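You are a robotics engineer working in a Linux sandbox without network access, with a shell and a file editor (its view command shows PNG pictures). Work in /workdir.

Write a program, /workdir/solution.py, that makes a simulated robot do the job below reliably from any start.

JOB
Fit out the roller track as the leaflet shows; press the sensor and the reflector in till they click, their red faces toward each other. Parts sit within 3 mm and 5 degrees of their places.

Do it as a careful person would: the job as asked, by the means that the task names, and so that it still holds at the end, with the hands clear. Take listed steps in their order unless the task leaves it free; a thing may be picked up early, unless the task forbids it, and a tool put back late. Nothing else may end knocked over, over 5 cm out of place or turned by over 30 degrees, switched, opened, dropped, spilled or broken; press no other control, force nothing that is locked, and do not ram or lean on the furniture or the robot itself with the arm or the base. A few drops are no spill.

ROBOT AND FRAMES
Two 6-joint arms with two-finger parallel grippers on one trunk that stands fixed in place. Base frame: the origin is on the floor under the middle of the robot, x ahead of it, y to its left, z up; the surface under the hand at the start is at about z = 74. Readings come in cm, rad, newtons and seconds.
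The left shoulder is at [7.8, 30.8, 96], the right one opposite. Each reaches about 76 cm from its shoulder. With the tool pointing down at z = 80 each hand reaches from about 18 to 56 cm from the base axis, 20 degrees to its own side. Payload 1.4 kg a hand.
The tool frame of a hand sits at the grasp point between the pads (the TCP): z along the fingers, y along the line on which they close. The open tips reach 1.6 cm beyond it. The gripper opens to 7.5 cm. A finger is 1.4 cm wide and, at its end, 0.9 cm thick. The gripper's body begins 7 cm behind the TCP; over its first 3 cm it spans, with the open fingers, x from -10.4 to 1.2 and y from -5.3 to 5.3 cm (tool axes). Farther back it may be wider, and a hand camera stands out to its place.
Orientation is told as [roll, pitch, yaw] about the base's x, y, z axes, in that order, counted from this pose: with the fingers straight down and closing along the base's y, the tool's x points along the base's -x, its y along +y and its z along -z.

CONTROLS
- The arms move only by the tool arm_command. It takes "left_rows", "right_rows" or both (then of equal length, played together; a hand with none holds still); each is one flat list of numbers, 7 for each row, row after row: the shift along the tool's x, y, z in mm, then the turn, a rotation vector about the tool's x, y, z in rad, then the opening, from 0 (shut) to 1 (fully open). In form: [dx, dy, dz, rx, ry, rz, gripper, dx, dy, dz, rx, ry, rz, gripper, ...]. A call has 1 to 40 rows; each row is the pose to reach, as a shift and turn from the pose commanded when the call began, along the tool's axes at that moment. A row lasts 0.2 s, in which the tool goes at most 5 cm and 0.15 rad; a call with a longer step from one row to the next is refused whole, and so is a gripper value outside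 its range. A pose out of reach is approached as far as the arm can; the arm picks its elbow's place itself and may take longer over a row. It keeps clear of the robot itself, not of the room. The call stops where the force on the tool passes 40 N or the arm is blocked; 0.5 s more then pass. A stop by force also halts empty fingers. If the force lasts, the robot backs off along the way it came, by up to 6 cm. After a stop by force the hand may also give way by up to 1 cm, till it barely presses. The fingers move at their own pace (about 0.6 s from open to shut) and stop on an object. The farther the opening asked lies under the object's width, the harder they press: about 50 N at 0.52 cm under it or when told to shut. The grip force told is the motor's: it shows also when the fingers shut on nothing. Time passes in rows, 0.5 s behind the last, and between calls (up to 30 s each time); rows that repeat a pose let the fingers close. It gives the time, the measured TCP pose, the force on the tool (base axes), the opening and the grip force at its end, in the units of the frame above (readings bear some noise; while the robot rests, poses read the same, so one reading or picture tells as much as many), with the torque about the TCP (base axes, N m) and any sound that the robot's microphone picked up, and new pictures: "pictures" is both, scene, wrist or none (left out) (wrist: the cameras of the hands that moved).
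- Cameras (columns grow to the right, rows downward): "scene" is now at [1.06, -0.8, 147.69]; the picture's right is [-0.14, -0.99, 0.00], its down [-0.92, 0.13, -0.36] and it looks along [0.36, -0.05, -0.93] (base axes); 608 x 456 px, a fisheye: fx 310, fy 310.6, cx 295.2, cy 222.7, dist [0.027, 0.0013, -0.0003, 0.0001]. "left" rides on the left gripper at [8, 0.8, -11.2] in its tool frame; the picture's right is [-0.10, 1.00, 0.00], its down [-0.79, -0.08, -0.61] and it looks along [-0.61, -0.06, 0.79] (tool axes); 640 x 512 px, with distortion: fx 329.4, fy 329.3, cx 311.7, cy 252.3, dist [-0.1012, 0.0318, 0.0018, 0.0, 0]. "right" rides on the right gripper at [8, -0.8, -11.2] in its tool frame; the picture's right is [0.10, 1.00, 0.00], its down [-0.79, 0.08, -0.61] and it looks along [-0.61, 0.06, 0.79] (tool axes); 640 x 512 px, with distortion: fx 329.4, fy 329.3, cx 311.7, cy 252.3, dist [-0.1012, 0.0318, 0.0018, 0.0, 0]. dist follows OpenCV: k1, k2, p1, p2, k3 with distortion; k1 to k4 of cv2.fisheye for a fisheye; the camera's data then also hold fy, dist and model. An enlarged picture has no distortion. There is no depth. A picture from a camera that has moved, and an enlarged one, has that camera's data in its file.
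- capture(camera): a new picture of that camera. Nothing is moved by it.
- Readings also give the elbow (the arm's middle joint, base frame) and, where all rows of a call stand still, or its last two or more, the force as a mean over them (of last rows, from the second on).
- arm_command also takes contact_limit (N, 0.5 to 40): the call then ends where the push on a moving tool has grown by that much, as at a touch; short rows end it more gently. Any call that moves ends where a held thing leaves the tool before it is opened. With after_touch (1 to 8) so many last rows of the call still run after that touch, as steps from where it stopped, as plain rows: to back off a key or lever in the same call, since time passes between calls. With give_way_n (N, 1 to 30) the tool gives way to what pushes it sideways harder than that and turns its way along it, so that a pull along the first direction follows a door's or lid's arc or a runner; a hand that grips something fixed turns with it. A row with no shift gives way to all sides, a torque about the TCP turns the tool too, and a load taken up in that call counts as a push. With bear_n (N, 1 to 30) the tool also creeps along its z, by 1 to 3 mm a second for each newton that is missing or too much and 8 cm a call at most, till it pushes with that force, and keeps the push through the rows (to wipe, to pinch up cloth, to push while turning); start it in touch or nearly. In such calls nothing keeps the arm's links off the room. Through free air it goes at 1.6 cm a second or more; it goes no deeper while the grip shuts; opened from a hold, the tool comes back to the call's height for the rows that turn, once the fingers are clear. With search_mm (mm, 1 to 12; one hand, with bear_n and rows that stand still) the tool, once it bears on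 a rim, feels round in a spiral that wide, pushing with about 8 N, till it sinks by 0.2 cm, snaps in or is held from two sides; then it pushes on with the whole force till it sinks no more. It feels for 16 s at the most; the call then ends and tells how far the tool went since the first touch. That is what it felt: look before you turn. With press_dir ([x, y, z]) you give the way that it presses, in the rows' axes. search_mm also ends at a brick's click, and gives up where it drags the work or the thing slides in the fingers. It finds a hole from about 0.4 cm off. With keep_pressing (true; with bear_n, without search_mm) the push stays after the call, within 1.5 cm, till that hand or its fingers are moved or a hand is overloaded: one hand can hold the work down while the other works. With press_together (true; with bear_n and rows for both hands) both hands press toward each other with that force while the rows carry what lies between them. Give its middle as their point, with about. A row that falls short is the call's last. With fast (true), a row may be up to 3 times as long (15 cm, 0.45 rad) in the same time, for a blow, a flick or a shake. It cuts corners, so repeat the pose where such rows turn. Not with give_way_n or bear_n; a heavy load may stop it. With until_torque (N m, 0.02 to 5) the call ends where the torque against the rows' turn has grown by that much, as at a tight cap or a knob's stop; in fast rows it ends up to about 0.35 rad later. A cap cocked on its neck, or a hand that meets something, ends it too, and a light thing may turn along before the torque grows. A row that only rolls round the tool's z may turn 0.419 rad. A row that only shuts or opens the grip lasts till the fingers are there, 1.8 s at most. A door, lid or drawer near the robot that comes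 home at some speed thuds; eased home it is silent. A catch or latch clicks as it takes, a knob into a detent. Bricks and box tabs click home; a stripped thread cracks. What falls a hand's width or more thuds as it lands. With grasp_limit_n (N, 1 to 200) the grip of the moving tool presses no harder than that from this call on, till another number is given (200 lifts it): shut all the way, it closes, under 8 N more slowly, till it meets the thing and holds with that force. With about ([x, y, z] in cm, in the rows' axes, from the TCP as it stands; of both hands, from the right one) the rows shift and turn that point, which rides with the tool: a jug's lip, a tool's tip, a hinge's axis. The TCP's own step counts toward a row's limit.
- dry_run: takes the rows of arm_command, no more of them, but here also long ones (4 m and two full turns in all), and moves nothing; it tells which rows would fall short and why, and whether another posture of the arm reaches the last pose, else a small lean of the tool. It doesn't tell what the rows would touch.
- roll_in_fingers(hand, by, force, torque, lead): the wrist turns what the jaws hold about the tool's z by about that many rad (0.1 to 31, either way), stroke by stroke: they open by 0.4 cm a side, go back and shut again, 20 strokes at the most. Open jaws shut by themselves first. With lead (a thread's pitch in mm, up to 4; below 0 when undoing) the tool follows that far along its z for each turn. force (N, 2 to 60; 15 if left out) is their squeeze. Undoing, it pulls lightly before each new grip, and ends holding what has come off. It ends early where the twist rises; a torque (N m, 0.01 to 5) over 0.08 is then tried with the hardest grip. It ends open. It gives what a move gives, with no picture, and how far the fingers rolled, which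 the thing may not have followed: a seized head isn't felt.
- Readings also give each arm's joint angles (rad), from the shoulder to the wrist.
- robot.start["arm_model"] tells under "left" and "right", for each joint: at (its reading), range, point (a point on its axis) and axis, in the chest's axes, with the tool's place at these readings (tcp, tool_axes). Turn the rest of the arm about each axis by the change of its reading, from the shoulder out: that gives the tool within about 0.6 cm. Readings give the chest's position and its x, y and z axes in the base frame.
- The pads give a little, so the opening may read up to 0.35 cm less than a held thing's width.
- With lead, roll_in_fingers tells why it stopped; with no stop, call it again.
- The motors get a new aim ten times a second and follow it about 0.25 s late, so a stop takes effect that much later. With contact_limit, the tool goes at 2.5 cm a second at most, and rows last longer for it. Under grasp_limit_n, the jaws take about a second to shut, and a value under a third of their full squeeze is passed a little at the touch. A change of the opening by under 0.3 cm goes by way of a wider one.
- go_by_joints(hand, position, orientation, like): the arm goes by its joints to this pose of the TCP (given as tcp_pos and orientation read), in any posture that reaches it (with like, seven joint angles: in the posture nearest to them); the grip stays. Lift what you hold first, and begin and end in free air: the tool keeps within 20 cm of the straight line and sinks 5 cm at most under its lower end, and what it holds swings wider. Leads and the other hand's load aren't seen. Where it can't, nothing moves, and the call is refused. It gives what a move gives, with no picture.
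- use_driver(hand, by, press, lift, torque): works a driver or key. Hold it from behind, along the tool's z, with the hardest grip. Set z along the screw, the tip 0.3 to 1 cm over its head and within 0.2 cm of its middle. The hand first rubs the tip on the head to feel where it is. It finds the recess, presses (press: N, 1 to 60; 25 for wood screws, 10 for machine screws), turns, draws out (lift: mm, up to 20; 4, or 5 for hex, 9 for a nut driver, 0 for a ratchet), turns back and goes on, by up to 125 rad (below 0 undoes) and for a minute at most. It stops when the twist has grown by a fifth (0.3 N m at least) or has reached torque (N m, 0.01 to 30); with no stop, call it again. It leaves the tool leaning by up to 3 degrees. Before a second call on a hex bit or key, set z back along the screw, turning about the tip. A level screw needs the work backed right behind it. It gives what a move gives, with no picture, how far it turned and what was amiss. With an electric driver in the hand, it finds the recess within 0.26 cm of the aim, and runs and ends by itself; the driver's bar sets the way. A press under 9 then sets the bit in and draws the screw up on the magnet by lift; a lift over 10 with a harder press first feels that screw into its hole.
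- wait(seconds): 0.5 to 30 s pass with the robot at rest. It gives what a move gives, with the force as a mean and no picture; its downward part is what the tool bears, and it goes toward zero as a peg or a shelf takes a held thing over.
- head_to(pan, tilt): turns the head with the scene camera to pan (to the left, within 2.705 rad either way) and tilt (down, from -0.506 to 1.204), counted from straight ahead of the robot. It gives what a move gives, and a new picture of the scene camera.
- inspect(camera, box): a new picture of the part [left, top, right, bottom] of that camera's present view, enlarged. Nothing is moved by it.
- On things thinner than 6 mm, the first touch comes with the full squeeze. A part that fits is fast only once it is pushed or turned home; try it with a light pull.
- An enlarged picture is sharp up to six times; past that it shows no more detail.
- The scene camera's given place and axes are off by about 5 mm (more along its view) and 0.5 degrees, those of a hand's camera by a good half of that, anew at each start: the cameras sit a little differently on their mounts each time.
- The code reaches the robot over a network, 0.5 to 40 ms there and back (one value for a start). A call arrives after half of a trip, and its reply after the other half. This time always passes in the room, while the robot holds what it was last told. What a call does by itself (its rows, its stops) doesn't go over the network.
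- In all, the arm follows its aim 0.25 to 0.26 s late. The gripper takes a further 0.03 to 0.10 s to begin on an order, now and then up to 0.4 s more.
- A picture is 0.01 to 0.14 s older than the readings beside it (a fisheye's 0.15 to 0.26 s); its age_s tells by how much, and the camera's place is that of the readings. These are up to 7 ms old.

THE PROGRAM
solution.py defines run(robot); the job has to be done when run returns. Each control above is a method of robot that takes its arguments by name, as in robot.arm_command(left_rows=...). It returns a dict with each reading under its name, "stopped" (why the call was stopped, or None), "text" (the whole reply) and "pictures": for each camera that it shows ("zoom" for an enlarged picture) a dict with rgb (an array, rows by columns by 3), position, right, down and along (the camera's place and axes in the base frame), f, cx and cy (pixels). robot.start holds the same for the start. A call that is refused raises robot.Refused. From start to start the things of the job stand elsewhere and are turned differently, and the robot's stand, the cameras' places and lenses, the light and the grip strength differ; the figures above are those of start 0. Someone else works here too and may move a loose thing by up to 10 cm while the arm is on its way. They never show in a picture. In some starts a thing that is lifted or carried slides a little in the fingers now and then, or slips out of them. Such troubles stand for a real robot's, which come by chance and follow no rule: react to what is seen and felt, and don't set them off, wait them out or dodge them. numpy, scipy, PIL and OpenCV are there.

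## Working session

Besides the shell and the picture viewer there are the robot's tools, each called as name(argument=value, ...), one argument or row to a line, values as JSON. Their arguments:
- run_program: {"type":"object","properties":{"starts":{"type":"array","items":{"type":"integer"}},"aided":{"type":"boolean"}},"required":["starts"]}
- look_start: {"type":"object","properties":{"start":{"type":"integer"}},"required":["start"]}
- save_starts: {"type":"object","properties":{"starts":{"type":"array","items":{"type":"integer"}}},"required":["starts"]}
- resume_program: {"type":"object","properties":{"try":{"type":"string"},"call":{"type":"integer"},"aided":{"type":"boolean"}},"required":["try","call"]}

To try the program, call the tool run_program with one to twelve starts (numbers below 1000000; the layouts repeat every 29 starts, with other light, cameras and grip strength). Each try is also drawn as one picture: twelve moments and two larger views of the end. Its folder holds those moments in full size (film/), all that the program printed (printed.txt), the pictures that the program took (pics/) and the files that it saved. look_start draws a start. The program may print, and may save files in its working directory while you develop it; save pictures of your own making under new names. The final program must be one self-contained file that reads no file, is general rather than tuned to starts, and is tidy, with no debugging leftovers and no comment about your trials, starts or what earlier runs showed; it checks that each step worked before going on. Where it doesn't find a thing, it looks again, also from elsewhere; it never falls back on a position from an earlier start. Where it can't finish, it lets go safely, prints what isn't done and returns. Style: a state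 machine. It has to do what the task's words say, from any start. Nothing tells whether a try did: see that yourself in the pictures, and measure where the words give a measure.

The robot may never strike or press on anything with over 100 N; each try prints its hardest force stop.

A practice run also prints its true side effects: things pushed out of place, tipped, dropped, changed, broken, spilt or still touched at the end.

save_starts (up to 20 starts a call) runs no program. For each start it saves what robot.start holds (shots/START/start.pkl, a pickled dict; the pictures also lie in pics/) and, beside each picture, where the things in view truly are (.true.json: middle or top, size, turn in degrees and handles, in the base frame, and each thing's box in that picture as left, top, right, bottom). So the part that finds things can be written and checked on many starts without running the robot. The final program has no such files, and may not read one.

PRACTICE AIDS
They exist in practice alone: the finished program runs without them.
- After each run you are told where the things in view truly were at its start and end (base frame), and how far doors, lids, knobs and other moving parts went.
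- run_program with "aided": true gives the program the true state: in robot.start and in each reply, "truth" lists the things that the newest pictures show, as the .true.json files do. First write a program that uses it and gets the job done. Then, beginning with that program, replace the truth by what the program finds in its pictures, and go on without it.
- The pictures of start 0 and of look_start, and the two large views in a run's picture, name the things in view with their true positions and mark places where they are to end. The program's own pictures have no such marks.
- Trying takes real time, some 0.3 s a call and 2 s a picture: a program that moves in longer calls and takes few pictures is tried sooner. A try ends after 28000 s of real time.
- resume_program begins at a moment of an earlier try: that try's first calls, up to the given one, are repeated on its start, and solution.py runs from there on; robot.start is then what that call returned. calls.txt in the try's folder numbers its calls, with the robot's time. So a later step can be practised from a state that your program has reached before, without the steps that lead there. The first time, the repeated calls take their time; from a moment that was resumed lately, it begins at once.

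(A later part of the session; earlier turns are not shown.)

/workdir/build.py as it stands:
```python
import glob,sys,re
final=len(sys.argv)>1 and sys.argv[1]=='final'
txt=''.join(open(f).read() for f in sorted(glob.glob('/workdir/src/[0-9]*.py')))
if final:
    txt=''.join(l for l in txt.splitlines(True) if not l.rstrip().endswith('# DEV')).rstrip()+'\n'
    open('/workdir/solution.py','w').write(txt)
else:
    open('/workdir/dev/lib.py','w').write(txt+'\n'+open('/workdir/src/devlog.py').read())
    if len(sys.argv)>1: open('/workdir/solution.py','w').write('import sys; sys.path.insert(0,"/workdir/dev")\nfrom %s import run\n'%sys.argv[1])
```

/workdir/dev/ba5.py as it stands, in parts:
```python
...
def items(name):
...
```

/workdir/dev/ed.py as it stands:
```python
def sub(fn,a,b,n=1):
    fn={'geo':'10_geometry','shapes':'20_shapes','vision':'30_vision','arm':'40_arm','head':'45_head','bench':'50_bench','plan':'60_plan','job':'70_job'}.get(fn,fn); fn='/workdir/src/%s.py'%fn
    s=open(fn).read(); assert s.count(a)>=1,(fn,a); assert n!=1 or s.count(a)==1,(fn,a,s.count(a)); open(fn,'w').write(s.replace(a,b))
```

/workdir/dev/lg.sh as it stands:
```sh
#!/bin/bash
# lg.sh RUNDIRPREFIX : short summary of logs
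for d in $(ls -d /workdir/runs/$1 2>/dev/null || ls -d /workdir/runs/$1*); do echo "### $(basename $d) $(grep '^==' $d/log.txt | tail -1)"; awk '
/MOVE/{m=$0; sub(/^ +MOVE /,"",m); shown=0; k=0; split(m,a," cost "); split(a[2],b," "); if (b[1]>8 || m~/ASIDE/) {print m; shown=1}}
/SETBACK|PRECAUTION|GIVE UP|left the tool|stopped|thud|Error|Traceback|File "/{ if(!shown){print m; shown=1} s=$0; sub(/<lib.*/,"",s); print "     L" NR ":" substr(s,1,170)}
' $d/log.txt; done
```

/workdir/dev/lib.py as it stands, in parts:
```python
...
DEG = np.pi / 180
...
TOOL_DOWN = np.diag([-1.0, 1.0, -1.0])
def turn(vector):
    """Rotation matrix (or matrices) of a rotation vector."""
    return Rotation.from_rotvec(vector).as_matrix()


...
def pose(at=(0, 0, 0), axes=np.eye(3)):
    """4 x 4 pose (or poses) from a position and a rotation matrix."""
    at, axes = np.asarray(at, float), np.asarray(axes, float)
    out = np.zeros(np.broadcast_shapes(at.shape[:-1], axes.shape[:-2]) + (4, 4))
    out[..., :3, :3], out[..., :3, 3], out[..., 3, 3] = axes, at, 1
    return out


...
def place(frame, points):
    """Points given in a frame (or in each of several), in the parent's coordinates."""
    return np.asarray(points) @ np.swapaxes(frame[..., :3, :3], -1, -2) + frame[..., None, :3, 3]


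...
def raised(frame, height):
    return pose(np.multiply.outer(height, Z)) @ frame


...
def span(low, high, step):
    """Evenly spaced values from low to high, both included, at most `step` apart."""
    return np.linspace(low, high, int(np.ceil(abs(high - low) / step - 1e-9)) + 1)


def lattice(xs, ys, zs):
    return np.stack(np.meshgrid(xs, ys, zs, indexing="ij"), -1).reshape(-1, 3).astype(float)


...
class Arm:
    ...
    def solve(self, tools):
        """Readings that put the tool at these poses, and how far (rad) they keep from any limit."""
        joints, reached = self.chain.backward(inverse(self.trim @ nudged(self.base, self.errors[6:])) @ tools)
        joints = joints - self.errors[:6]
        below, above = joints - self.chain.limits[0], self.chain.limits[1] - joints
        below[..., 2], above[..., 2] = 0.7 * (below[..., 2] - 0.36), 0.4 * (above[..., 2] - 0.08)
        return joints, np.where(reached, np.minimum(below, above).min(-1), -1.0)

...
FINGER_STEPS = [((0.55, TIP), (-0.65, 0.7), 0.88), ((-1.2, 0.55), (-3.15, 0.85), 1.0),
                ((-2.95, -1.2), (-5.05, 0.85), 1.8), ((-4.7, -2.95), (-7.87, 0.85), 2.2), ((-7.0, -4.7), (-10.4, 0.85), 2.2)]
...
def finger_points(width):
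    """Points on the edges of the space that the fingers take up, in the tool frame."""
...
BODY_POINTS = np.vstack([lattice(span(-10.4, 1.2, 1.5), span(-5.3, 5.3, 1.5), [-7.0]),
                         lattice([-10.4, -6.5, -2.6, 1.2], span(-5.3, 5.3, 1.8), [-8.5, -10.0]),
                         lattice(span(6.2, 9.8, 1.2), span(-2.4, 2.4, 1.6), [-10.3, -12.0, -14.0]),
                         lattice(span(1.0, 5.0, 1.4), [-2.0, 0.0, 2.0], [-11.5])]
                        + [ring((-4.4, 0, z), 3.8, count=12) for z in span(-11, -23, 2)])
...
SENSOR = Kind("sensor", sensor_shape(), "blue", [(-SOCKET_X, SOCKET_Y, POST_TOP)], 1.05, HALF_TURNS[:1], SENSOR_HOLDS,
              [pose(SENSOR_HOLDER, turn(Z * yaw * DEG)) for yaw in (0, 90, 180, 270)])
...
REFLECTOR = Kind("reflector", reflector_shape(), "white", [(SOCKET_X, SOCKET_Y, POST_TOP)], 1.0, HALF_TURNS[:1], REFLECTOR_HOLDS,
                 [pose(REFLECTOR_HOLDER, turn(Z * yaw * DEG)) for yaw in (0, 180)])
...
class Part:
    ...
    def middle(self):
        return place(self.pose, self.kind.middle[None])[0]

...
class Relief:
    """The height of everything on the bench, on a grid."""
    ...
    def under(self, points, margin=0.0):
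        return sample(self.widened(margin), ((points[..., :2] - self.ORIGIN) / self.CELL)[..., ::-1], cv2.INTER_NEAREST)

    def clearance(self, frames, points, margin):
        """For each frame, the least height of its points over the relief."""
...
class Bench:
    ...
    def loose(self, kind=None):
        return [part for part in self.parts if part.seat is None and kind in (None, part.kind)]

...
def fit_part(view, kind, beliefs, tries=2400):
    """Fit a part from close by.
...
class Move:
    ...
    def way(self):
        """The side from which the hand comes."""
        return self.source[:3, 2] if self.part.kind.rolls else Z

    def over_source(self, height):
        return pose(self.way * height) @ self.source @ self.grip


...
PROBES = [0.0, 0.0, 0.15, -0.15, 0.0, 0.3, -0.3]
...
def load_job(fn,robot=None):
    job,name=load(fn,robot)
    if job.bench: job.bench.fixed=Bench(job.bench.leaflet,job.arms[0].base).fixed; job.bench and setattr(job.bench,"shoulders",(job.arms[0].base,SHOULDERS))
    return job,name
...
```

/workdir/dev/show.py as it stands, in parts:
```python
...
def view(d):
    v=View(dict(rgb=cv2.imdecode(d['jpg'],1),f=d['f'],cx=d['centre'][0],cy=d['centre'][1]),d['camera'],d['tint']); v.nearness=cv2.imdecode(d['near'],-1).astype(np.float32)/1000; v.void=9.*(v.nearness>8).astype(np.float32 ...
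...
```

```bash
cd /workdir; cp -r src /tmp/src_ctx11b; dev/lg.sh '039*'; grep -n "MOVE sensor" runs/039*/log.txt | cut -c1-200; grep -n "held sensor" runs/039_start27/log.txt runs/039_start56/log.txt| cut -c1-150
```

```text
### 039_start18 == finish call 648 t 1168 real 805
steel roller left from [-1.8 8.4 1.9] to [12.4 47.0 1.1] ASIDE cost 17.8 tilt 14/15 spin 0 pad [3.3 0.0] depth 1.25 gap 0.25/1.30
sensor right from [0.4 -47.1 1.0] to [4.6 -28.9 1.0] ASIDE cost 21.7 tilt 30/30 spin 89 pad [0.0 2.0] depth -0.81 gap 1.30/1.30
sensor right from [4.6 -30.3 0.9] to [-4.0 -38.5 1.8] ASIDE cost 3.4 tilt 45/45 spin 89 pad [0.0 -0.2] depth 2.27 gap 1.30/1.30
sensor right from [-4.0 -38.6 3.5] to [-7.4 -10.7 6.2] cost 0.1 tilt 0/0 spin 0 pad [0.0 0.0] depth 0.96 gap 1.30/0.80
     L939:  # PRECAUTION look at the reflector
### 039_start27 == finish call 655 t 1198 real 850
steel roller left from [-0.5 17.2 1.9] to [-7.1 47.0 1.1] ASIDE cost 7.7 tilt 7/7 spin 0 pad [0.0 0.0] depth 1.10 gap 0.80/0.80
steel roller left from [-12.6 35.1 1.0] to [0.0 9.3 4.5] cost 10.7 tilt 10/7 spin -6 pad [0.8 0.0] depth 1.40 gap 1.30/0.50
sensor right from [-5.0 -33.3 0.9] to [13.3 -26.9 1.0] ASIDE cost 19.4 tilt 8/7 spin -4 pad [2.7 0.0] depth 4.02 gap 1.30/1.30
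sensor right from [13.4 -28.6 1.1] to [-4.0 -38.5 1.8] ASIDE cost 6.6 tilt 52/37 spin 0 pad [0.3 0.0] depth 1.95 gap 1.30/1.30
     L852:  # SETBACK the sensor is hard to see in the hand
     L859:  # SETBACK the sensor is hard to see in the hand
### 039_start47 == finish call 663 t 1246 real 876
steel roller left from [-1.8 8.4 1.9] to [8.5 29.1 1.7] ASIDE cost 18.5 tilt 14/15 spin 0 pad [3.3 0.0] depth 1.25 gap 0.25/1.30
steel roller left from [8.5 29.1 1.6] to [0.0 -10.7 4.5] cost 4.0 tilt 22/22 spin 0 pad [0.0 0.0] depth 1.25 gap 1.30/0.50
     L222:  # PRECAUTION survey for a neighbour
sensor right from [0.4 -47.1 1.0] to [4.6 -28.9 1.0] ASIDE cost 21.8 tilt 30/30 spin 89 pad [0.0 2.0] depth -0.81 gap 1.30/1.30
sensor right from [4.5 -30.3 0.9] to [-4.0 -38.5 1.8] ASIDE cost 3.4 tilt 45/45 spin 89 pad [0.0 -0.2] depth 2.27 gap 1.30/1.30
sensor right from [-4.0 -38.6 3.5] to [-7.4 -10.7 6.2] cost 0.1 tilt 0/0 spin 0 pad [0.0 0.0] depth 0.96 gap 1.30/0.80
     L956:  # PRECAUTION look at the reflector
### 039_start56 == finish call 849 t 1625 real 1099
steel roller left from [-0.5 17.2 1.9] to [-6.2 47.0 1.1] ASIDE cost 7.7 tilt 7/7 spin 0 pad [0.0 0.0] depth 1.10 gap 0.80/0.80
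steel roller left from [-12.6 35.1 1.0] to [0.0 9.3 4.5] cost 13.8 tilt 16/15 spin -6 pad [0.8 0.0] depth 1.40 gap 0.80/0.12
     L540:  # SETBACK the steel roller did not go in
     L581:  # SETBACK the steel roller did not go in
     L621:  # SETBACK the steel roller did not go in
     L661:  # SETBACK the steel roller did not go in
     L701:  # SETBACK the steel roller did not go in
     L739:  # SETBACK the steel roller did not go in
sensor right from [-5.1 -33.3 1.1] to [14.3 -26.9 1.0] ASIDE cost 17.5 tilt 7/7 spin 0 pad [2.7 0.0] depth 3.82 gap 1.30/1.30
sensor right from [14.4 -28.8 1.1] to [-4.0 -38.5 1.8] ASIDE cost 6.7 tilt 52/37 spin 0 pad [0.3 0.0] depth 1.95 gap 1.30/1.30
     L1097:  # SETBACK the sensor is hard to see in the hand
     L1104:  # SETBACK the sensor is hard to see in the hand
sensor right from [-4.0 -38.5 3.4] to [-7.4 -10.7 6.2] cost 1.5 tilt 7/7 spin 0 pad [-0.0 0.0] depth 0.96 gap 1.30/0.80
     L1205:  # SETBACK the sensor did not go in
runs/039_start18/log.txt:758:  MOVE sensor right from [0.4 -47.1 1.0] to [4.6 -28.9 1.0] ASIDE cost 21.7 tilt 30/30 spin 89 pad [0.0 2.0] depth -0.81 gap 1.30/1.30
runs/039_start18/log.txt:812:  MOVE sensor right from [4.6 -30.3 0.9] to [-4.0 -38.5 1.8] ASIDE cost 3.4 tilt 45/45 spin 89 pad [0.0 -0.2] depth 2.27 gap 1.30/1.30
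runs/039_start18/log.txt:875:  MOVE sensor right from [-4.0 -38.6 3.5] to [-7.4 -10.7 6.2] cost 0.1 tilt 0/0 spin 0 pad [0.0 0.0] depth 0.96 gap 1.30/0.80
runs/039_start27/log.txt:768:  MOVE sensor right from [-5.0 -33.3 0.9] to [13.3 -26.9 1.0] ASIDE cost 19.4 tilt 8/7 spin -4 pad [2.7 0.0] depth 4.02 gap 1.30/1.30
runs/039_start27/log.txt:825:  MOVE sensor right from [13.4 -28.6 1.1] to [-4.0 -38.5 1.8] ASIDE cost 6.6 tilt 52/37 spin 0 pad [0.3 0.0] depth 1.95 gap 1.30/1.30
runs/039_start27/log.txt:891:  MOVE sensor right from [-3.9 -38.6 3.5] to [-7.4 -10.7 6.2] cost 1.5 tilt 7/7 spin 0 pad [-0.0 0.0] depth 0.96 gap 1.30/0.80
runs/039_start47/log.txt:776:  MOVE sensor right from [0.4 -47.1 1.0] to [4.6 -28.9 1.0] ASIDE cost 21.8 tilt 30/30 spin 89 pad [0.0 2.0] depth -0.81 gap 1.30/1.30
runs/039_start47/log.txt:829:  MOVE sensor right from [4.5 -30.3 0.9] to [-4.0 -38.5 1.8] ASIDE cost 3.4 tilt 45/45 spin 89 pad [0.0 -0.2] depth 2.27 gap 1.30/1.30
runs/039_start47/log.txt:892:  MOVE sensor right from [-4.0 -38.6 3.5] to [-7.4 -10.7 6.2] cost 0.1 tilt 0/0 spin 0 pad [0.0 0.0] depth 0.96 gap 1.30/0.80
runs/039_start56/log.txt:1015:  MOVE sensor right from [-5.1 -33.3 1.1] to [14.3 -26.9 1.0] ASIDE cost 17.5 tilt 7/7 spin 0 pad [2.7 0.0] depth 3.82 gap 1.30/1.30
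runs/039_start56/log.txt:1070:  MOVE sensor right from [14.4 -28.8 1.1] to [-4.0 -38.5 1.8] ASIDE cost 6.7 tilt 52/37 spin 0 pad [0.3 0.0] depth 1.95 gap 1.30/1.30
runs/039_start56/log.txt:1145:  MOVE sensor right from [-4.0 -38.5 3.4] to [-7.4 -10.7 6.2] cost 1.5 tilt 7/7 spin 0 pad [-0.0 0.0] depth 0.96 gap 1.30/0.80
runs/039_start27/log.txt:796:  f184 held sensor e0.59 p0.97 s0.83 at[13.20 -27.14 3.64][72.6 72.6 -65.0] sd[0.012 0.042 0.104]
runs/039_start27/log.txt:803:  f186 held sensor e0.54 p0.91 s0.83 at[13.42 -27.07 1.90][69.6 69.4 -69.2] sd[0.011 0.046 0.091]
runs/039_start27/log.txt:851:  f194 held sensor e0.66 p0.30 s0.85 at[-3.93 -38.13 4.94][0.2 -0.5 -90.7] sd[0.032 0.046 0.123]
runs/039_start27/log.txt:858:  f196 held sensor e0.68 p0.27 s0.68 at[-3.88 -38.41 3.93][0.4 -2.7 -89.7] sd[0.028 0.060 0.136]
runs/039_start27/log.txt:877:  f198 held sensor e0.63 p0.25 s0.65 at[-3.83 -38.62 2.19][0.0 -2.9 -89.2] sd[0.032 0.034 0.189]
runs/039_start27/log.txt:916:  f208 held sensor e0.64 p0.93 s0.89 at[-7.31 -10.82 9.61][0.0 -1.0 -0.0] sd[0.042 0.023 0.083]
runs/039_start27/log.txt:923:  f210 held sensor e0.63 p0.93 s0.89 at[-7.55 -10.65 7.95][-0.1 0.3 -0.2] sd[0.040 0.022 0.080]
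runs/039_start27/log.txt:942:  f212 held sensor e0.62 p0.94 s0.89 at[-7.32 -10.69 6.18][-0.0 -0.1 0.1] sd[0.039 0.022 0.081]
runs/039_start56/log.txt:1043:  f221 held sensor e0.57 p0.93 s0.87 at[14.18 -27.00 3.87][68.0 69.1 -69.3] sd[0.013 0.041 0.089]
runs/039_start56/log.txt:1051:  f223 held sensor e0.56 p0.93 s0.87 at[14.30 -26.96 1.91][69.9 69.7 -69.4] sd[0.012 0.041 0.091]
runs/039_start56/log.txt:1096:  f231 held sensor e0.58 p0.17 s0.62 at[-3.80 -38.03 5.34][3.2 2.7 -90.5] sd[0.054 0.040 0.172]
runs/039_start56/log.txt:1103:  f233 held sensor e0.65 p0.10 s0.87 at[-3.97 -38.78 3.71][-3.4 -3.2 -90.2] sd[0.051 0.055 0.161]
runs/039_start56/log.txt:1131:  f235 held sensor e0.65 p0.12 s0.69 at[-3.89 -38.65 2.25][-3.0 -5.9 -88.3] sd[0.026 0.059 0.147]
runs/039_start56/log.txt:1171:  f245 held sensor e0.66 p0.91 s0.87 at[-7.30 -10.84 9.67][0.5 -1.3 -0.3] sd[0.040 0.022 0.082]
runs/039_start56/log.txt:1178:  f247 held sensor e0.70 p0.90 s0.87 at[-7.15 -10.60 8.09][0.1 -0.3 0.2] sd[0.038 0.022 0.079]
runs/039_start56/log.txt:1201:  f249 held sensor e0.63 p0.91 s0.88 at[-7.49 -10.72 7.05][-0.2 -0.2 -0.2] sd[0.041 0.022 0.079]
runs/039_start56/log.txt:1208:  f251 held sensor e0.73 p0.91 s0.88 at[-7.62 -10.83 8.61][-0.9 0.2 -0.3] sd[0.035 0.021 0.076]
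runs/039_start56/log.txt:1216:  f253 held sensor e0.70 p0.91 s0.88 at[-7.48 -10.63 8.26][0.1 -0.3 0.3] sd[0.037 0.023 0.077]
runs/039_start56/log.txt:1235:  f255 held sensor e0.64 p0.91 s0.88 at[-7.30 -10.70 6.11][-0.1 -0.1 0.1] sd[0.039 0.021 0.081]
```

```bash
cd /workdir/dev; python show.py 039_start56 231 233 -c -r -s500; cp ../pics/show.png ../pics/t.png; sed -n 478,585p ../runs/039_start56/log.txt | cut -c1-140
```

```text
  MOVE steel roller left from [-12.6 35.1 1.0] to [0.0 9.3 4.5] cost 13.8 tilt 16/15 spin -6 pad [0.8 0.0] depth 1.40 gap 0.80/0.12
== approach call 307 t 574 real 445
  c308 l n16  at[-12.83 38.09 12.15] lag[-0.19 -0.02 0.18] w3.82 F[-1 -2 -1] 
  c309 l n4  at[-13.79 36.20 9.25] lag[0.06 0.04 0.09] w3.82 F[2 3 -1] 
  f108 locate e0.74 p1.00 s0.18 at[0.13 -0.29 0.54][-0.8 -0.2 0.2] sd[0.037 0.008 0.088]
  f109 part steel roller e0.59 p0.92 s1.00 at[-12.65 35.13 1.04][0.0 -0.0 93.8] sd[0.016 0.015 0.048]
== grasp call 310 t 589 real 453
  c311 l n5  at[-13.24 36.52 5.47] lag[0.05 -0.21 -0.02] w3.82 F[-1 2 2] 
  f110 locate e0.74 p1.00 s0.14 at[-0.04 -0.14 0.14][-0.2 -0.0 -0.3] sd[0.043 0.008 0.088]
  f111 part steel roller e0.73 p0.94 s1.00 at[-12.65 35.12 1.06][0.1 -0.1 93.9] sd[0.011 0.012 0.039]
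  c313 l n6  at[-13.26 36.24 4.83] lag[0.08 -0.05 0.03] w3.82 F[-1 -1 1] 
  c314 l n6  at[-13.14 36.34 4.29] lag[0.08 -0.13 -0.02] w3.82 F[-0 -1 1] 
  c315 l n6  at[-13.06 36.32 3.72] lag[0.08 -0.14 -0.05] w3.82 F[-1 1 1] 
  c316 l n2  at[-13.01 36.31 3.63] lag[0.04 -0.15 -0.07] w3.82 F[-1 2 0] 
  c317 l n6  at[-12.98 36.37 3.25] lag[0.04 -0.23 -0.00] w3.82 F[-0 -0 -1] 
  c318 l n6  at[-12.93 36.25 3.06] lag[0.02 -0.16 -0.10] w3.82 F[1 0 1] 
  c319 l n6  at[-12.82 36.25 2.70] lag[-0.08 -0.13 -0.05] w3.82 F[-0 0 -2] 
  c320 l n5  at[-12.87 36.14 2.41] lag[-0.06 0.01 -0.04] w3.82 F[-1 -1 1] 
  # at grip [-0.02 0.15 -0.00][0.5 0.0 0.0]
  c321 l n4  at[-12.87 36.16 2.41] lag[-0.06 -0.01 -0.04] w2.03 F[0 -1 1] 
== carry call 321 t 610 real 463
  c322 l n7  at[-12.92 36.03 4.58] lag[-0.01 0.11 0.29] w2.03 F[3 2 -5] 
  c323 l n3  at[-12.69 37.52 6.13] lag[-0.13 0.18 0.26] w2.03 F[1 -1 -1] 
  c324 l n21  at[1.33 9.34 12.08] lag[-0.27 -0.04 0.10] w2.03 F[-2 1 -1] 
  c325 l n4  at[1.46 9.36 9.27] lag[-0.40 -0.06 -0.10] w2.03 F[-6 2 1] 
== align call 325 t 620 real 468
  f112 locate e0.72 p1.00 s0.36 at[-0.33 0.07 0.05][0.1 0.4 0.1] sd[0.004 0.006 0.009]
  f113 held steel roller e0.79 p0.87 s0.73 at[0.74 9.31 7.98][-0.2 -1.1 -0.0] sd[0.010 0.011 0.047]
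  # align [-0.72 -0.01 -1.28][-0.0 1.1 0.0]
  c327 l n7  at[1.27 9.32 8.73] lag[-0.38 -0.08 -0.06] w2.03 F[1 0 0] 
  c328 l n6  at[1.04 9.36 8.27] lag[-0.31 -0.13 -0.05] w2.03 F[-0 0 1] 
  c329 l n4  at[1.00 9.39 7.99] lag[-0.28 -0.20 -0.09] w2.03 F[0 -1 2] 
  f114 locate e0.71 p1.00 s0.31 at[0.04 -0.02 0.03][0.0 -0.0 0.2] sd[0.005 0.006 0.010]
  f115 held steel roller e0.78 p0.90 s0.74 at[-0.03 9.42 6.75][-0.1 0.2 -0.3] sd[0.010 0.010 0.045]
  # align [0.03 -0.11 -0.83][-0.0 -0.2 0.3]
  c331 l n6  at[0.96 9.29 7.73] lag[-0.24 -0.15 -0.06] w2.03 F[-3 1 1] 
  c332 l n6  at[0.99 9.28 7.59] lag[-0.24 -0.13 -0.12] w2.03 F[0 0 1] 
  c333 l n6  at[1.05 9.23 7.35] lag[-0.28 -0.07 -0.08] w2.03 F[-2 0 0] 
  c334 l n6  at[0.99 9.23 7.15] lag[-0.24 -0.03 -0.08] w2.03 F[-1 0 1] 
  # at entry [0.03 0.07 -0.01][0.3 -0.2 -0.1]
== insert call 334 t 633 real 477
  c335 l n6  at[1.03 9.23 6.83] lag[-0.27 0.01 -0.06] w2.03 F[3 -1 -0] 
  c336 l n6  at[0.90 9.29 6.62] lag[-0.14 -0.01 -0.16] w2.03 F[-2 -0 0] 
  c337 l n6  at[0.89 9.26 6.60] lag[-0.06 0.03 -0.44] w2.03 F[-0 -0 1] 
  c338 l n6  at[0.89 9.24 6.60] lag[0.02 0.07 -0.74] w2.03 F[-1 1 4] 
  c339 l n6  at[0.91 9.28 6.59] lag[0.08 0.07 -1.03] w2.03 F[-3 0 4] 
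  # inserted [0.11 0.02 -0.91][-0.1 -0.2 -0.0]
  c340 l n3  at[0.93 9.33 6.63] lag[0.05 0.02 -0.34] w2.03 F[-1 -0 0] 
  c341 l n39  at[1.20 9.30 6.52] lag[-0.22 0.05 -0.23] w2.03 F[-1 0 1] 
  c342 l n6  at[1.20 9.32 6.51] lag[-0.33 0.03 -0.52] w2.03 F[4 -2 2] 
  c343 l n6  at[1.19 9.28 6.49] lag[-0.43 0.06 -0.80] w2.03 F[4 -1 4] 
  # inserted [-0.17 0.02 -0.81][-0.0 0.3 0.2]
  c344 l n2  at[1.19 9.30 6.52] lag[-0.43 0.04 -0.33] w2.04 F[4 -2 2] 
  c345 l n39  at[1.18 9.35 6.50] lag[-0.42 -0.01 -0.31] w2.04 F[2 -2 2] 
  c346 l n6  at[1.17 9.34 6.48] lag[-0.51 -0.03 -0.59] w2.04 F[-2 1 3] 
  c347 l n6  at[1.15 9.30 6.48] lag[-0.58 -0.01 -0.89] w2.04 F[0 -0 6] 
  # inserted [-0.14 0.00 -0.80][-0.0 0.5 0.1]
  f116 locate e0.69 p1.00 s0.27 at[0.01 -0.02 0.01][-0.3 0.0 -0.0] sd[0.005 0.006 0.010]
  f117 held steel roller e0.72 p0.91 s0.73 at[0.14 9.30 5.24][-0.0 -0.9 0.1] sd[0.010 0.011 0.049]
  # seen [-0.14 -0.00 -0.77][0.0 0.9 -0.1]
== back_out call 348 t 667 real 495
  c349 l n9  at[1.07 9.37 8.45] lag[-0.11 -0.07 0.45] w2.04 F[-1 -0 -2] 
  # SETBACK the steel roller did not go in
== align call 349 t 670 real 496
  f118 locate e0.71 p1.00 s0.33 at[0.05 0.04 0.03][0.2 -0.1 0.0] sd[0.004 0.006 0.009]
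  f119 held steel roller e0.77 p0.93 s0.73 at[0.00 9.36 7.17][0.3 0.8 0.2] sd[0.010 0.010 0.045]
  # align [-0.02 -0.07 -0.43][0.0 -0.8 -0.2]
  c351 l n3  at[1.13 9.32 9.15] lag[-0.22 -0.10 0.37] w2.04 F[1 -1 -1] 
  c352 l n6  at[1.03 9.26 8.90] lag[-0.19 -0.06 0.17] w2.04 F[-0 -0 -0] 
  c353 l n6  at[1.02 9.28 8.73] lag[-0.18 -0.07 -0.11] w2.04 F[-1 0 1] 
  c354 l n6  at[0.96 9.24 8.19] lag[-0.13 -0.02 -0.02] w2.04 F[-1 0 -1] 
  c355 l n3  at[1.06 9.26 7.97] lag[-0.20 -0.01 -0.05] w2.04 F[-6 2 0] 
  f120 locate e0.70 p1.00 s0.31 at[-0.11 -0.05 -0.05][0.0 0.1 -0.2] sd[0.005 0.006 0.010]
  f121 held steel roller e0.77 p0.92 s0.73 at[0.12 9.31 6.78][0.1 -0.4 0.3] sd[0.010 0.011 0.047]
  # align [-0.11 -0.02 -0.87][0.0 0.4 -0.3]
  c357 l n6  at[1.10 9.31 7.86] lag[-0.23 -0.02 -0.09] w2.04 F[1 0 1] 
  c358 l n6  at[0.92 9.38 7.55] lag[-0.11 -0.10 0.02] w2.04 F[-2 0 -0] 
  c359 l n6  at[1.05 9.35 7.37] lag[-0.17 -0.12 -0.01] w2.04 F[2 -0 1] 
  c360 l n6  at[1.11 9.29 7.27] lag[-0.25 -0.10 -0.10] w2.04 F[-1 0 -0] 
  c361 l n4  at[0.99 9.34 7.05] lag[-0.19 -0.15 0.00] w2.04 F[1 1 0] 
  # at entry [0.03 -0.05 0.10][-0.1 0.0 -0.1]
== insert call 361 t 688 real 507
  c362 l n6  at[0.98 9.27 6.84] lag[-0.16 -0.11 -0.09] w2.04 F[-2 1 0] 
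  c363 l n6  at[1.00 9.28 6.63] lag[-0.16 -0.11 -0.18] w2.04 F[-1 2 0] 
  c364 l n6  at[0.99 9.26 6.59] lag[-0.13 -0.08 -0.45] w2.04 F[-8 2 3] 
  c365 l n6  at[1.00 9.30 6.60] lag[-0.12 -0.10 -0.75] w2.04 F[-2 0 3] 
  c366 l n6  at[1.00 9.27 6.58] lag[-0.11 -0.08 -1.04] w2.04 F[-2 1 5] 
  # inserted [0.02 0.02 -0.89][0.0 -0.1 -0.1]
  c367 l n3  at[1.00 9.30 6.62] lag[-0.12 -0.11 -0.34] w2.04 F[-1 1 2] 
  c368 l n39  at[1.08 9.30 6.57] lag[-0.19 -0.11 -0.28] w2.04 F[2 -0 2] 
  c369 l n6  at[1.07 9.26 6.56] lag[-0.22 -0.08 -0.57] w2.04 F[2 -0 3] 
  c370 l n6  at[1.10 9.34 6.54] lag[-0.28 -0.14 -0.85] w2.04 F[-0 -0 5] 
  # inserted [-0.08 -0.05 -0.84][-0.0 0.2 0.1]
  c371 l n2  at[1.09 9.29 6.59] lag[-0.27 -0.09 -0.35] w2.04 F[1 0 1] 
  c372 l n39  at[1.19 9.29 6.52] lag[-0.37 -0.08 -0.28] w2.04 F[-2 0 1] 
  c373 l n6  at[1.20 9.32 6.51] lag[-0.48 -0.11 -0.57] w2.04 F[1 -1 4] 
  c374 l n6  at[1.17 9.25 6.49] lag[-0.56 -0.06 -0.85] w2.04 F[4 -2 5] 
  # inserted [-0.15 0.04 -0.79][0.1 0.4 0.3]
  f122 locate e0.68 p1.00 s0.27 at[0.03 -0.04 -0.00][-0.0 -0.0 0.0] sd[0.005 0.006 0.010]
  f123 held steel roller e0.71 p0.88 s0.73 at[0.14 9.31 5.24][0.2 -0.6 -0.3] sd[0.010 0.011 0.049]
  # seen [-0.14 -0.01 -0.77][-0.2 0.6 0.3]
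== back_out call 375 t 722 real 526
  c376 l n9  at[1.05 9.32 8.47] lag[-0.08 -0.05 0.41] w2.04 F[-5 2 -2] 
  # SETBACK the steel roller did not go in
== align call 376 t 725 real 527
  f124 locate e0.72 p1.00 s0.34 at[0.09 -0.00 0.09][-0.1 -0.1 0.2] sd[0.004 0.006 0.009]
  f125 held steel roller e0.79 p0.92 s0.74 at[-0.04 9.32 7.20][0.6 1.5 -0.2] sd[0.009 0.010 0.045]
  # align [-0.14 -0.02 -0.46][-0.0 -1.5 0.2]
```

View /workdir/pics/t.png

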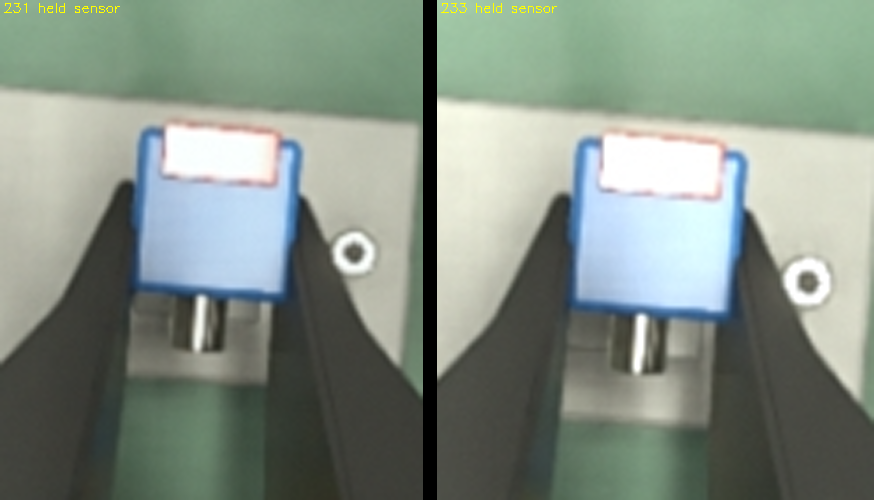

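```bash
cd /workdir/dev; sed -n 740,790p ../runs/039_start56/log.txt | grep -v "locate\| c3\| c4[0-7]" | cut -c1-140; python - <<'E'
from tk import *
job,_=load_job(glob.glob('/workdir/runs/039_start56/dbg/s0348_back_out.pkl')[0]); m=job.move; a=m.arm
relief=job.bench.relief(m.part)
rows=[]
for (top,bottom),ends,th in FINGER_STEPS: rows.append(lattice(span(*ends,.1),span(1.02,1.02+th,.1),[bottom]))
P=np.vstack(rows); P=np.vstack([P,P*(1,-1,1)])
W=place(a.tool,P); c=W[:,2]-relief.under(W); print('dense',c.min(),P[c.argmin()],W[c.argmin()])
print('model',relief.clearance(a.tool,finger_points(2.44),.1))
E
```

```text
== align call 478 t 935 real 648
  f149 held steel roller e0.78 p0.87 s0.76 at[-0.42 9.28 7.11][1.4 2.2 -0.3] sd[0.009 0.010 0.042]
  # align [0.68 0.03 -0.35][-0.0 -2.2 0.3]
  c480 l n4  at[1.27 9.24 9.18] lag[0.07 -0.06 0.43] w2.03 F[6 -2 -1] 
  c481 l n6  at[1.47 9.19 9.06] lag[-0.12 0.01 0.10] w2.03 F[-0 -0 0] 
  c482 l n6  at[1.46 9.23 8.77] lag[-0.23 0.02 -0.06] w2.03 F[0 1 -1] 
  c483 l n6  at[1.17 9.24 8.16] lag[-0.05 0.03 0.09] w2.03 F[4 -1 -0] 
  c484 l n3  at[1.29 9.31 8.07] lag[-0.10 -0.03 -0.00] w2.03 F[-1 0 -0] 
  f151 held steel roller e0.77 p0.91 s0.77 at[0.28 9.30 6.84][1.5 -0.1 0.1] sd[0.009 0.011 0.043]
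  # align [0.03 0.00 -0.93][0.0 0.1 -0.1]
  c486 l n6  at[1.32 9.23 7.91] lag[-0.15 0.01 -0.02] w2.03 F[-3 0 0] 
  c487 l n6  at[1.34 9.22 7.72] lag[-0.19 0.05 -0.04] w2.03 F[1 -0 0] 
  c488 l n6  at[1.33 9.20 7.58] lag[-0.22 0.10 -0.10] w2.03 F[1 -1 0] 
  c489 l n6  at[1.25 9.31 7.30] lag[-0.17 0.03 -0.01] w2.03 F[-1 -1 0] 
  c490 l n4  at[1.27 9.30 7.19] lag[-0.17 0.01 -0.04] w2.03 F[-0 0 -0] 
  # at entry [0.02 -0.03 -0.02][0.1 0.0 -0.1]
== insert call 490 t 953 real 659
  c491 l n6  at[1.22 9.32 7.08] lag[-0.11 -0.02 -0.23] w2.03 F[-1 0 1] 
  c492 l n6  at[1.15 9.36 6.59] lag[-0.00 -0.10 -0.04] w2.03 F[-3 0 -0] 
  c493 l n6  at[1.15 9.36 6.38] lag[0.08 -0.15 -0.13] w2.03 F[-2 1 0] 
  c494 l n6  at[1.12 9.27 6.39] lag[0.19 -0.11 -0.44] w2.03 F[0 0 2] 
  c495 l n6  at[1.19 9.33 6.35] lag[0.21 -0.18 -0.70] w2.03 F[2 -1 3] 
  c496 l n6  at[1.23 9.29 6.31] lag[0.22 -0.17 -0.96] w2.03 F[1 -0 4] 
  # inserted [0.05 -0.02 -0.60][-0.0 -0.2 -0.1]
  c497 l n3  at[1.16 9.31 6.38] lag[0.29 -0.19 -0.37] w2.03 F[1 -1 1] 
  c498 l n39  at[1.16 9.31 6.38] lag[0.29 -0.19 -0.37] w2.03 F[0 -1 1] 
  c499 l n6  at[1.17 9.30 6.35] lag[0.36 -0.21 -0.64] w2.03 F[-3 1 4] 
  c500 l n6  at[1.23 9.32 6.29] lag[0.36 -0.25 -0.87] w2.03 F[3 -1 5] 
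  # inserted [0.05 -0.05 -0.57][-0.0 -0.0 0.0]
  c501 l n2  at[1.18 9.33 6.33] lag[0.41 -0.26 -0.35] w2.03 F[3 -2 2] 
  c502 l n39  at[1.13 9.24 6.33] lag[0.46 -0.16 -0.35] w2.03 F[-6 2 1] 
  c503 l n6  at[1.17 9.26 6.32] lag[0.51 -0.17 -0.64] w2.03 F[-3 0 2] 
  c504 l n6  at[1.22 9.29 6.29] lag[0.53 -0.19 -0.90] w2.03 F[-3 1 4] 
  # inserted [0.06 -0.02 -0.57][-0.1 0.1 -0.0]
  f153 held steel roller e0.64 p0.88 s0.66 at[0.18 9.36 5.01][1.8 -1.6 0.0] sd[0.011 0.013 0.056]
  # seen [-0.18 -0.06 -0.54][-1.8 1.6 -0.0]
== release call 505 t 988 real 678
  c506 l n3  at[1.09 9.33 6.46] lag[0.16 -0.07 -0.26] w2.03 F[1 -0 1] 
  c507 l n4  at[1.18 9.30 6.42] lag[0.06 -0.04 -0.22] w2.42 F[2 -1 -0] 
  c508 l n13  at[1.00 9.30 11.28] lag[0.24 -0.04 0.42] w2.42 F[-0 -0 -2] 
== check call 508 t 995 real 681
  f155 part steel roller e0.71 p0.98 s0.88 at[0.11 9.35 4.47][-0.0 0.1 0.1] sd[0.012 0.011 0.050]
  # placed [-0.11 -0.05 -0.00][0.0 -0.1 -0.1]
== choose call 509 t 995 real 683
== verify call 509 t 995 real 683
  c510 l n17  at[-29.81 47.84 24.98] lag[-0.07 -0.34 0.12] w2.42 F[1 3 1] 
  f156 verify steel roller e0.76 p0.97 s0.70 at[0.06 -10.78 4.46][0.1 0.7 0.2] sd[0.066 0.013 0.132]
dense -0.05014705124552066 [-4.05  2.02 -1.2 ] [ 5.34 11.35  6.64]
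model 0.9354291
```

```bash
cd /workdir/dev; python - <<'E'
from ed import sub
sub('bench','''        rows += [lattice(span(*ends, step), sides, [bottom]), lattice(ends, span(*sides, step), [bottom]),
                 lattice(ends, sides, span(top, bottom, step))]''','''        rows += [lattice(span(*ends, step), span(*sides, step - 0.02), [bottom]), lattice(ends, sides, span(top, bottom, step))]''')
sub('bench','''"""Points on the edges of the space that the fingers take up, in the tool frame."""''','''"""Points on the undersides and edges of the space that the fingers take up, in the tool frame."""''')
sub('bench','''def fit_part(view, kind, beliefs, tries=2400):
    """Fit a part from close by.

    The reflector's white turns dark in the hand's shadow. A guide's long edges fit anywhere along it, so its holes are sought.
    """
    view.least_paint = 0.7 * (kind is REFLECTOR)
''','''def fit_part(view, kind, beliefs, tries=2400, held=False):
    """Fit a part from close by.

    The reflector's white turns dark in the hand's shadow, and glare bleaches the sensor's top.
    A guide's long edges fit anywhere along it, so its holes are sought.
    """
    view.least_paint = 0.7 * (kind is REFLECTOR or (kind is SENSOR and held))
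''')
sub('job','found = fit_part(view, kind, beliefs, 3600)','found = fit_part(view, kind, beliefs, 3600, held=True)')
sub('job','''            self.planner.failed += [move.over_source(0)] * 3
            move.target, move.seat, move.entry, move.release_gap = move.source, None, 0.0, move.gap
        return self.align
''','''            self.turn_back()
        return self.align
''')
sub('job','''    def tool_at_target(self):''','''    def turn_back(self):
        """The held part is to go back to where it lay, to be gripped in another way."""
        move = self.move
        self.planner.failed += [move.over_source(0)] * 3
        move.target, move.seat, move.entry, move.release_gap = move.source, None, 0.0, move.gap

    def tool_at_target(self):''')
sub('job','''did not go in", 16)
        return self.align
''','''did not go in", 24)
        if self.attempts[move.part] % len(PROBES):
            return self.align
        self.turn_back()
        return self.carry
''')
E
cd ..; python build.py go; cd dev; cat > far1.py <<'E'
from tk import *
print(len(finger_points(3.)))
job,_=load_job(glob.glob('/workdir/runs/038_start15/dbg/s0089_choose.pkl')[0]); B=job.bench; arm=job.arms[0]; P=job.planner
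for p in B.loose():
    if p.middle[0]>15: print(p.kind.name,p.middle,p.pose[:3,0])
print('shoulder',arm.shoulder,'leaflet',B.leaflet[:3,3])
# farthest radial reach of a fingertip at roller height, by tilt and roll
rel=Relief([])
for roll in (0,30,60,90,110):
  out=[]
  for tilt in (0,20,30,40,45,50,55,60,65,70):
    r=np.arange(50,80,.25); ax=turn(-Y*tilt*DEG)@turn(Z*roll*DEG)@TOOL_DOWN
    T=pose(arm.shoulder*(1,1,0)+np.outer(r,X)+Z*1.1,ax)@pose(-1.4*Z)
    j,room=arm.solve(T); ok=room>.02; ok3=ok&(arm.solve(raised(T,3.))[1]>.02); full=room>-.25
    out.append('%d:%.1f/%.1f/%.1f b%.1f'%(tilt,r[ok3].max(initial=0),r[ok].max(initial=0),r[full].max(initial=0),rel.clearance(T[0],BODY_POINTS,0)))
  print(roll,' | '.join(out))
E
python far1.py
```

```text
436
brake roller [26.89 26.27  1.11] [-0.87  0.5   0.  ]
steel roller [24.42 38.97  1.12] [-0.99  0.13  0.  ]
reflector [ 20.6  -44.34   2.88] [-0.97  0.22 -0.  ]
shoulder [-43.78  25.88  17.9 ] leaflet [15.38 -0.84  0.03]
0 0:0.0/0.0/0.0 b9.5 | 20:56.0/56.2/56.5 b8.6 | 30:60.5/60.8/61.0 b6.3 | 40:64.8/65.0/65.2 b3.8 | 45:66.8/66.8/67.0 b2.4 | 50:68.5/68.5/68.8 b1.1 | 55:70.2/70.2/70.5 b-0.2 | 60:71.5/71.5/71.8 b-1.5 | 65:72.8/72.8/73.0 b-2.8 | 70:73.5/73.5/73.8 b-4.1
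30 0:0.0/0.0/0.0 b9.5 | 20:56.5/57.0/57.2 b7.7 | 30:61.0/61.2/61.5 b6.4 | 40:65.2/65.2/65.5 b3.8 | 45:67.2/67.2/67.5 b2.5 | 50:69.0/69.0/69.2 b1.2 | 55:70.5/70.5/70.8 b-0.1 | 60:71.8/71.8/72.0 b-1.4 | 65:72.8/72.8/73.0 b-2.7 | 70:73.8/73.8/74.0 b-4.0
60 0:0.0/0.0/0.0 b9.5 | 20:58.0/58.2/58.5 b7.2 | 30:62.5/62.5/62.8 b5.8 | 40:66.5/66.5/66.8 b4.2 | 45:68.2/68.2/68.5 b3.4 | 50:69.8/69.8/70.0 b2.5 | 55:71.2/71.2/71.5 b1.7 | 60:72.2/72.2/72.5 b0.8 | 65:73.2/73.2/73.5 b-0.3 | 70:74.0/74.0/74.2 b-1.5
90 0:51.2/51.8/52.0 b9.5 | 20:60.2/60.5/60.8 b7.2 | 30:64.2/64.5/64.8 b5.7 | 40:68.0/68.0/68.2 b4.1 | 45:69.8/69.8/70.0 b3.3 | 50:71.0/71.0/71.2 b2.4 | 55:72.2/72.2/72.5 b1.6 | 60:73.0/73.0/73.2 b0.7 | 65:73.8/73.8/74.0 b-0.2 | 70:74.0/74.0/74.5 b-1.0
110 0:52.8/53.2/53.5 b9.5 | 20:61.8/62.0/62.2 b6.1 | 30:65.8/65.8/66.0 b4.1 | 40:69.2/69.2/69.5 b2.0 | 45:70.8/70.8/71.0 b1.0 | 50:72.0/72.0/72.2 b-0.0 | 55:73.0/73.0/73.2 b-1.1 | 60:73.8/73.8/74.0 b-2.1 | 65:74.0/74.0/74.2 b-3.1 | 70:74.2/74.2/74.5 b-4.0
```

```bash
cd /workdir; grep -c "" runs/03*/printed.txt | wc -l; grep -H "not where it was seen" runs/03*/printed.txt | sed 's/runs.//; s/.printed.txt:Setback: the//; s/ is not.*//' | sort | uniq -c | tr -s ' ' | tr '\n' ';'; echo; grep -H "slipped" runs/03*/printed.txt | sed 's/runs.//; s/.printed.txt:Setback: the//; s/ slipped.*//' | sort | uniq -c | tr -s ' ' | tr '\n' ';'; echo; grep -H "survey for a\|look again\|new grip" runs/03*/log.txt | sed 's/runs.//; s/.log.txt.*PRECAUTION//; s/, <lib.*//' | sort | uniq -c | tr -s ' ' | tr '\n' ';'; cd dev; cat > far2.py <<'E'
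from tk import *
import re
seen={}
for d in sorted(glob.glob('/workdir/runs/03*_start*')):
    s=int(d.split('start')[1])%29; f=sorted(glob.glob(d+'/dbg/s*_choose.pkl'))
    if f: seen[s]=f[0]
for s,f in sorted(seen.items()):
    job,_=load_job(f); r=sorted([(min(np.linalg.norm((p.middle-a.shoulder)[:2]) for a in job.arms),p.kind.name[:3]) for p in job.bench.parts])[::-1]
    print(s,' '.join('%s%.0f'%(k,x) for x,k in r[:4]),end=' | ')
E
echo; python far2.py
```

```text
57
 1 030_start40 steel roller; 1 030_start66 brake roller; 1 030_start66 reflector; 1 033_start71 side guide; 1 035_start95 reflector; 1 037_start15 steel roller; 1 037_start18 sensor; 1 037_start19 steel roller; 1 038_start15 brake roller; 1 038_start18 sensor; 1 038_start28 brake roller;
 1 030_start32 steel roller; 1 030_start33 steel roller; 1 030_start60 side guide; 2 030_start60 steel roller; 1 033_start63 steel roller; 2 033_start72 steel roller; 1 034_start88 steel roller; 1 036_start89 side guide; 1 036_start89 steel roller; 1 038_start28 steel roller;
 2 030_start42 look again; 1 030_start60 ('new grip'; 1 030_start66 survey for a neighbour; 2 031_start41 look again; 2 033_start62 ('new grip'; 2 035_start95 ('new grip'; 5 035_start95 look again; 1 036_start91 ('new grip'; 2 036_start98 ('new grip'; 1 039_start47 survey for a neighbour;
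0 ste54 end49 ste45 ste44 | 1 ste65 ste55 ste51 end49 | 2 bra61 ste58 end55 ste52 | 3 ste53 sen49 bra44 sid40 | 4 bra56 sen55 ste52 ref47 | 5 bra46 sid45 ste44 end40 | 6 ste55 end45 sid45 bra42 | 7 ste65 end50 ste50 ste49 | 8 bra59 sid54 ref52 end51 | 9 ste57 bra51 bra51 ste45 | 10 ste61 ste58 bra56 sid51 | 11 ste60 ref51 sid51 end49 | 12 sen59 bra58 ste51 end48 | 13 bra56 ste52 sid51 ste50 | 14 bra53 ref53 bra46 ste43 | 15 ste69 ref65 bra64 end54 | 18 ste61 ste53 sid53 end44 | 27 bra54 ste48 ste40 ste39 | 28 ste62 sid55 end49 ste49 | 
```

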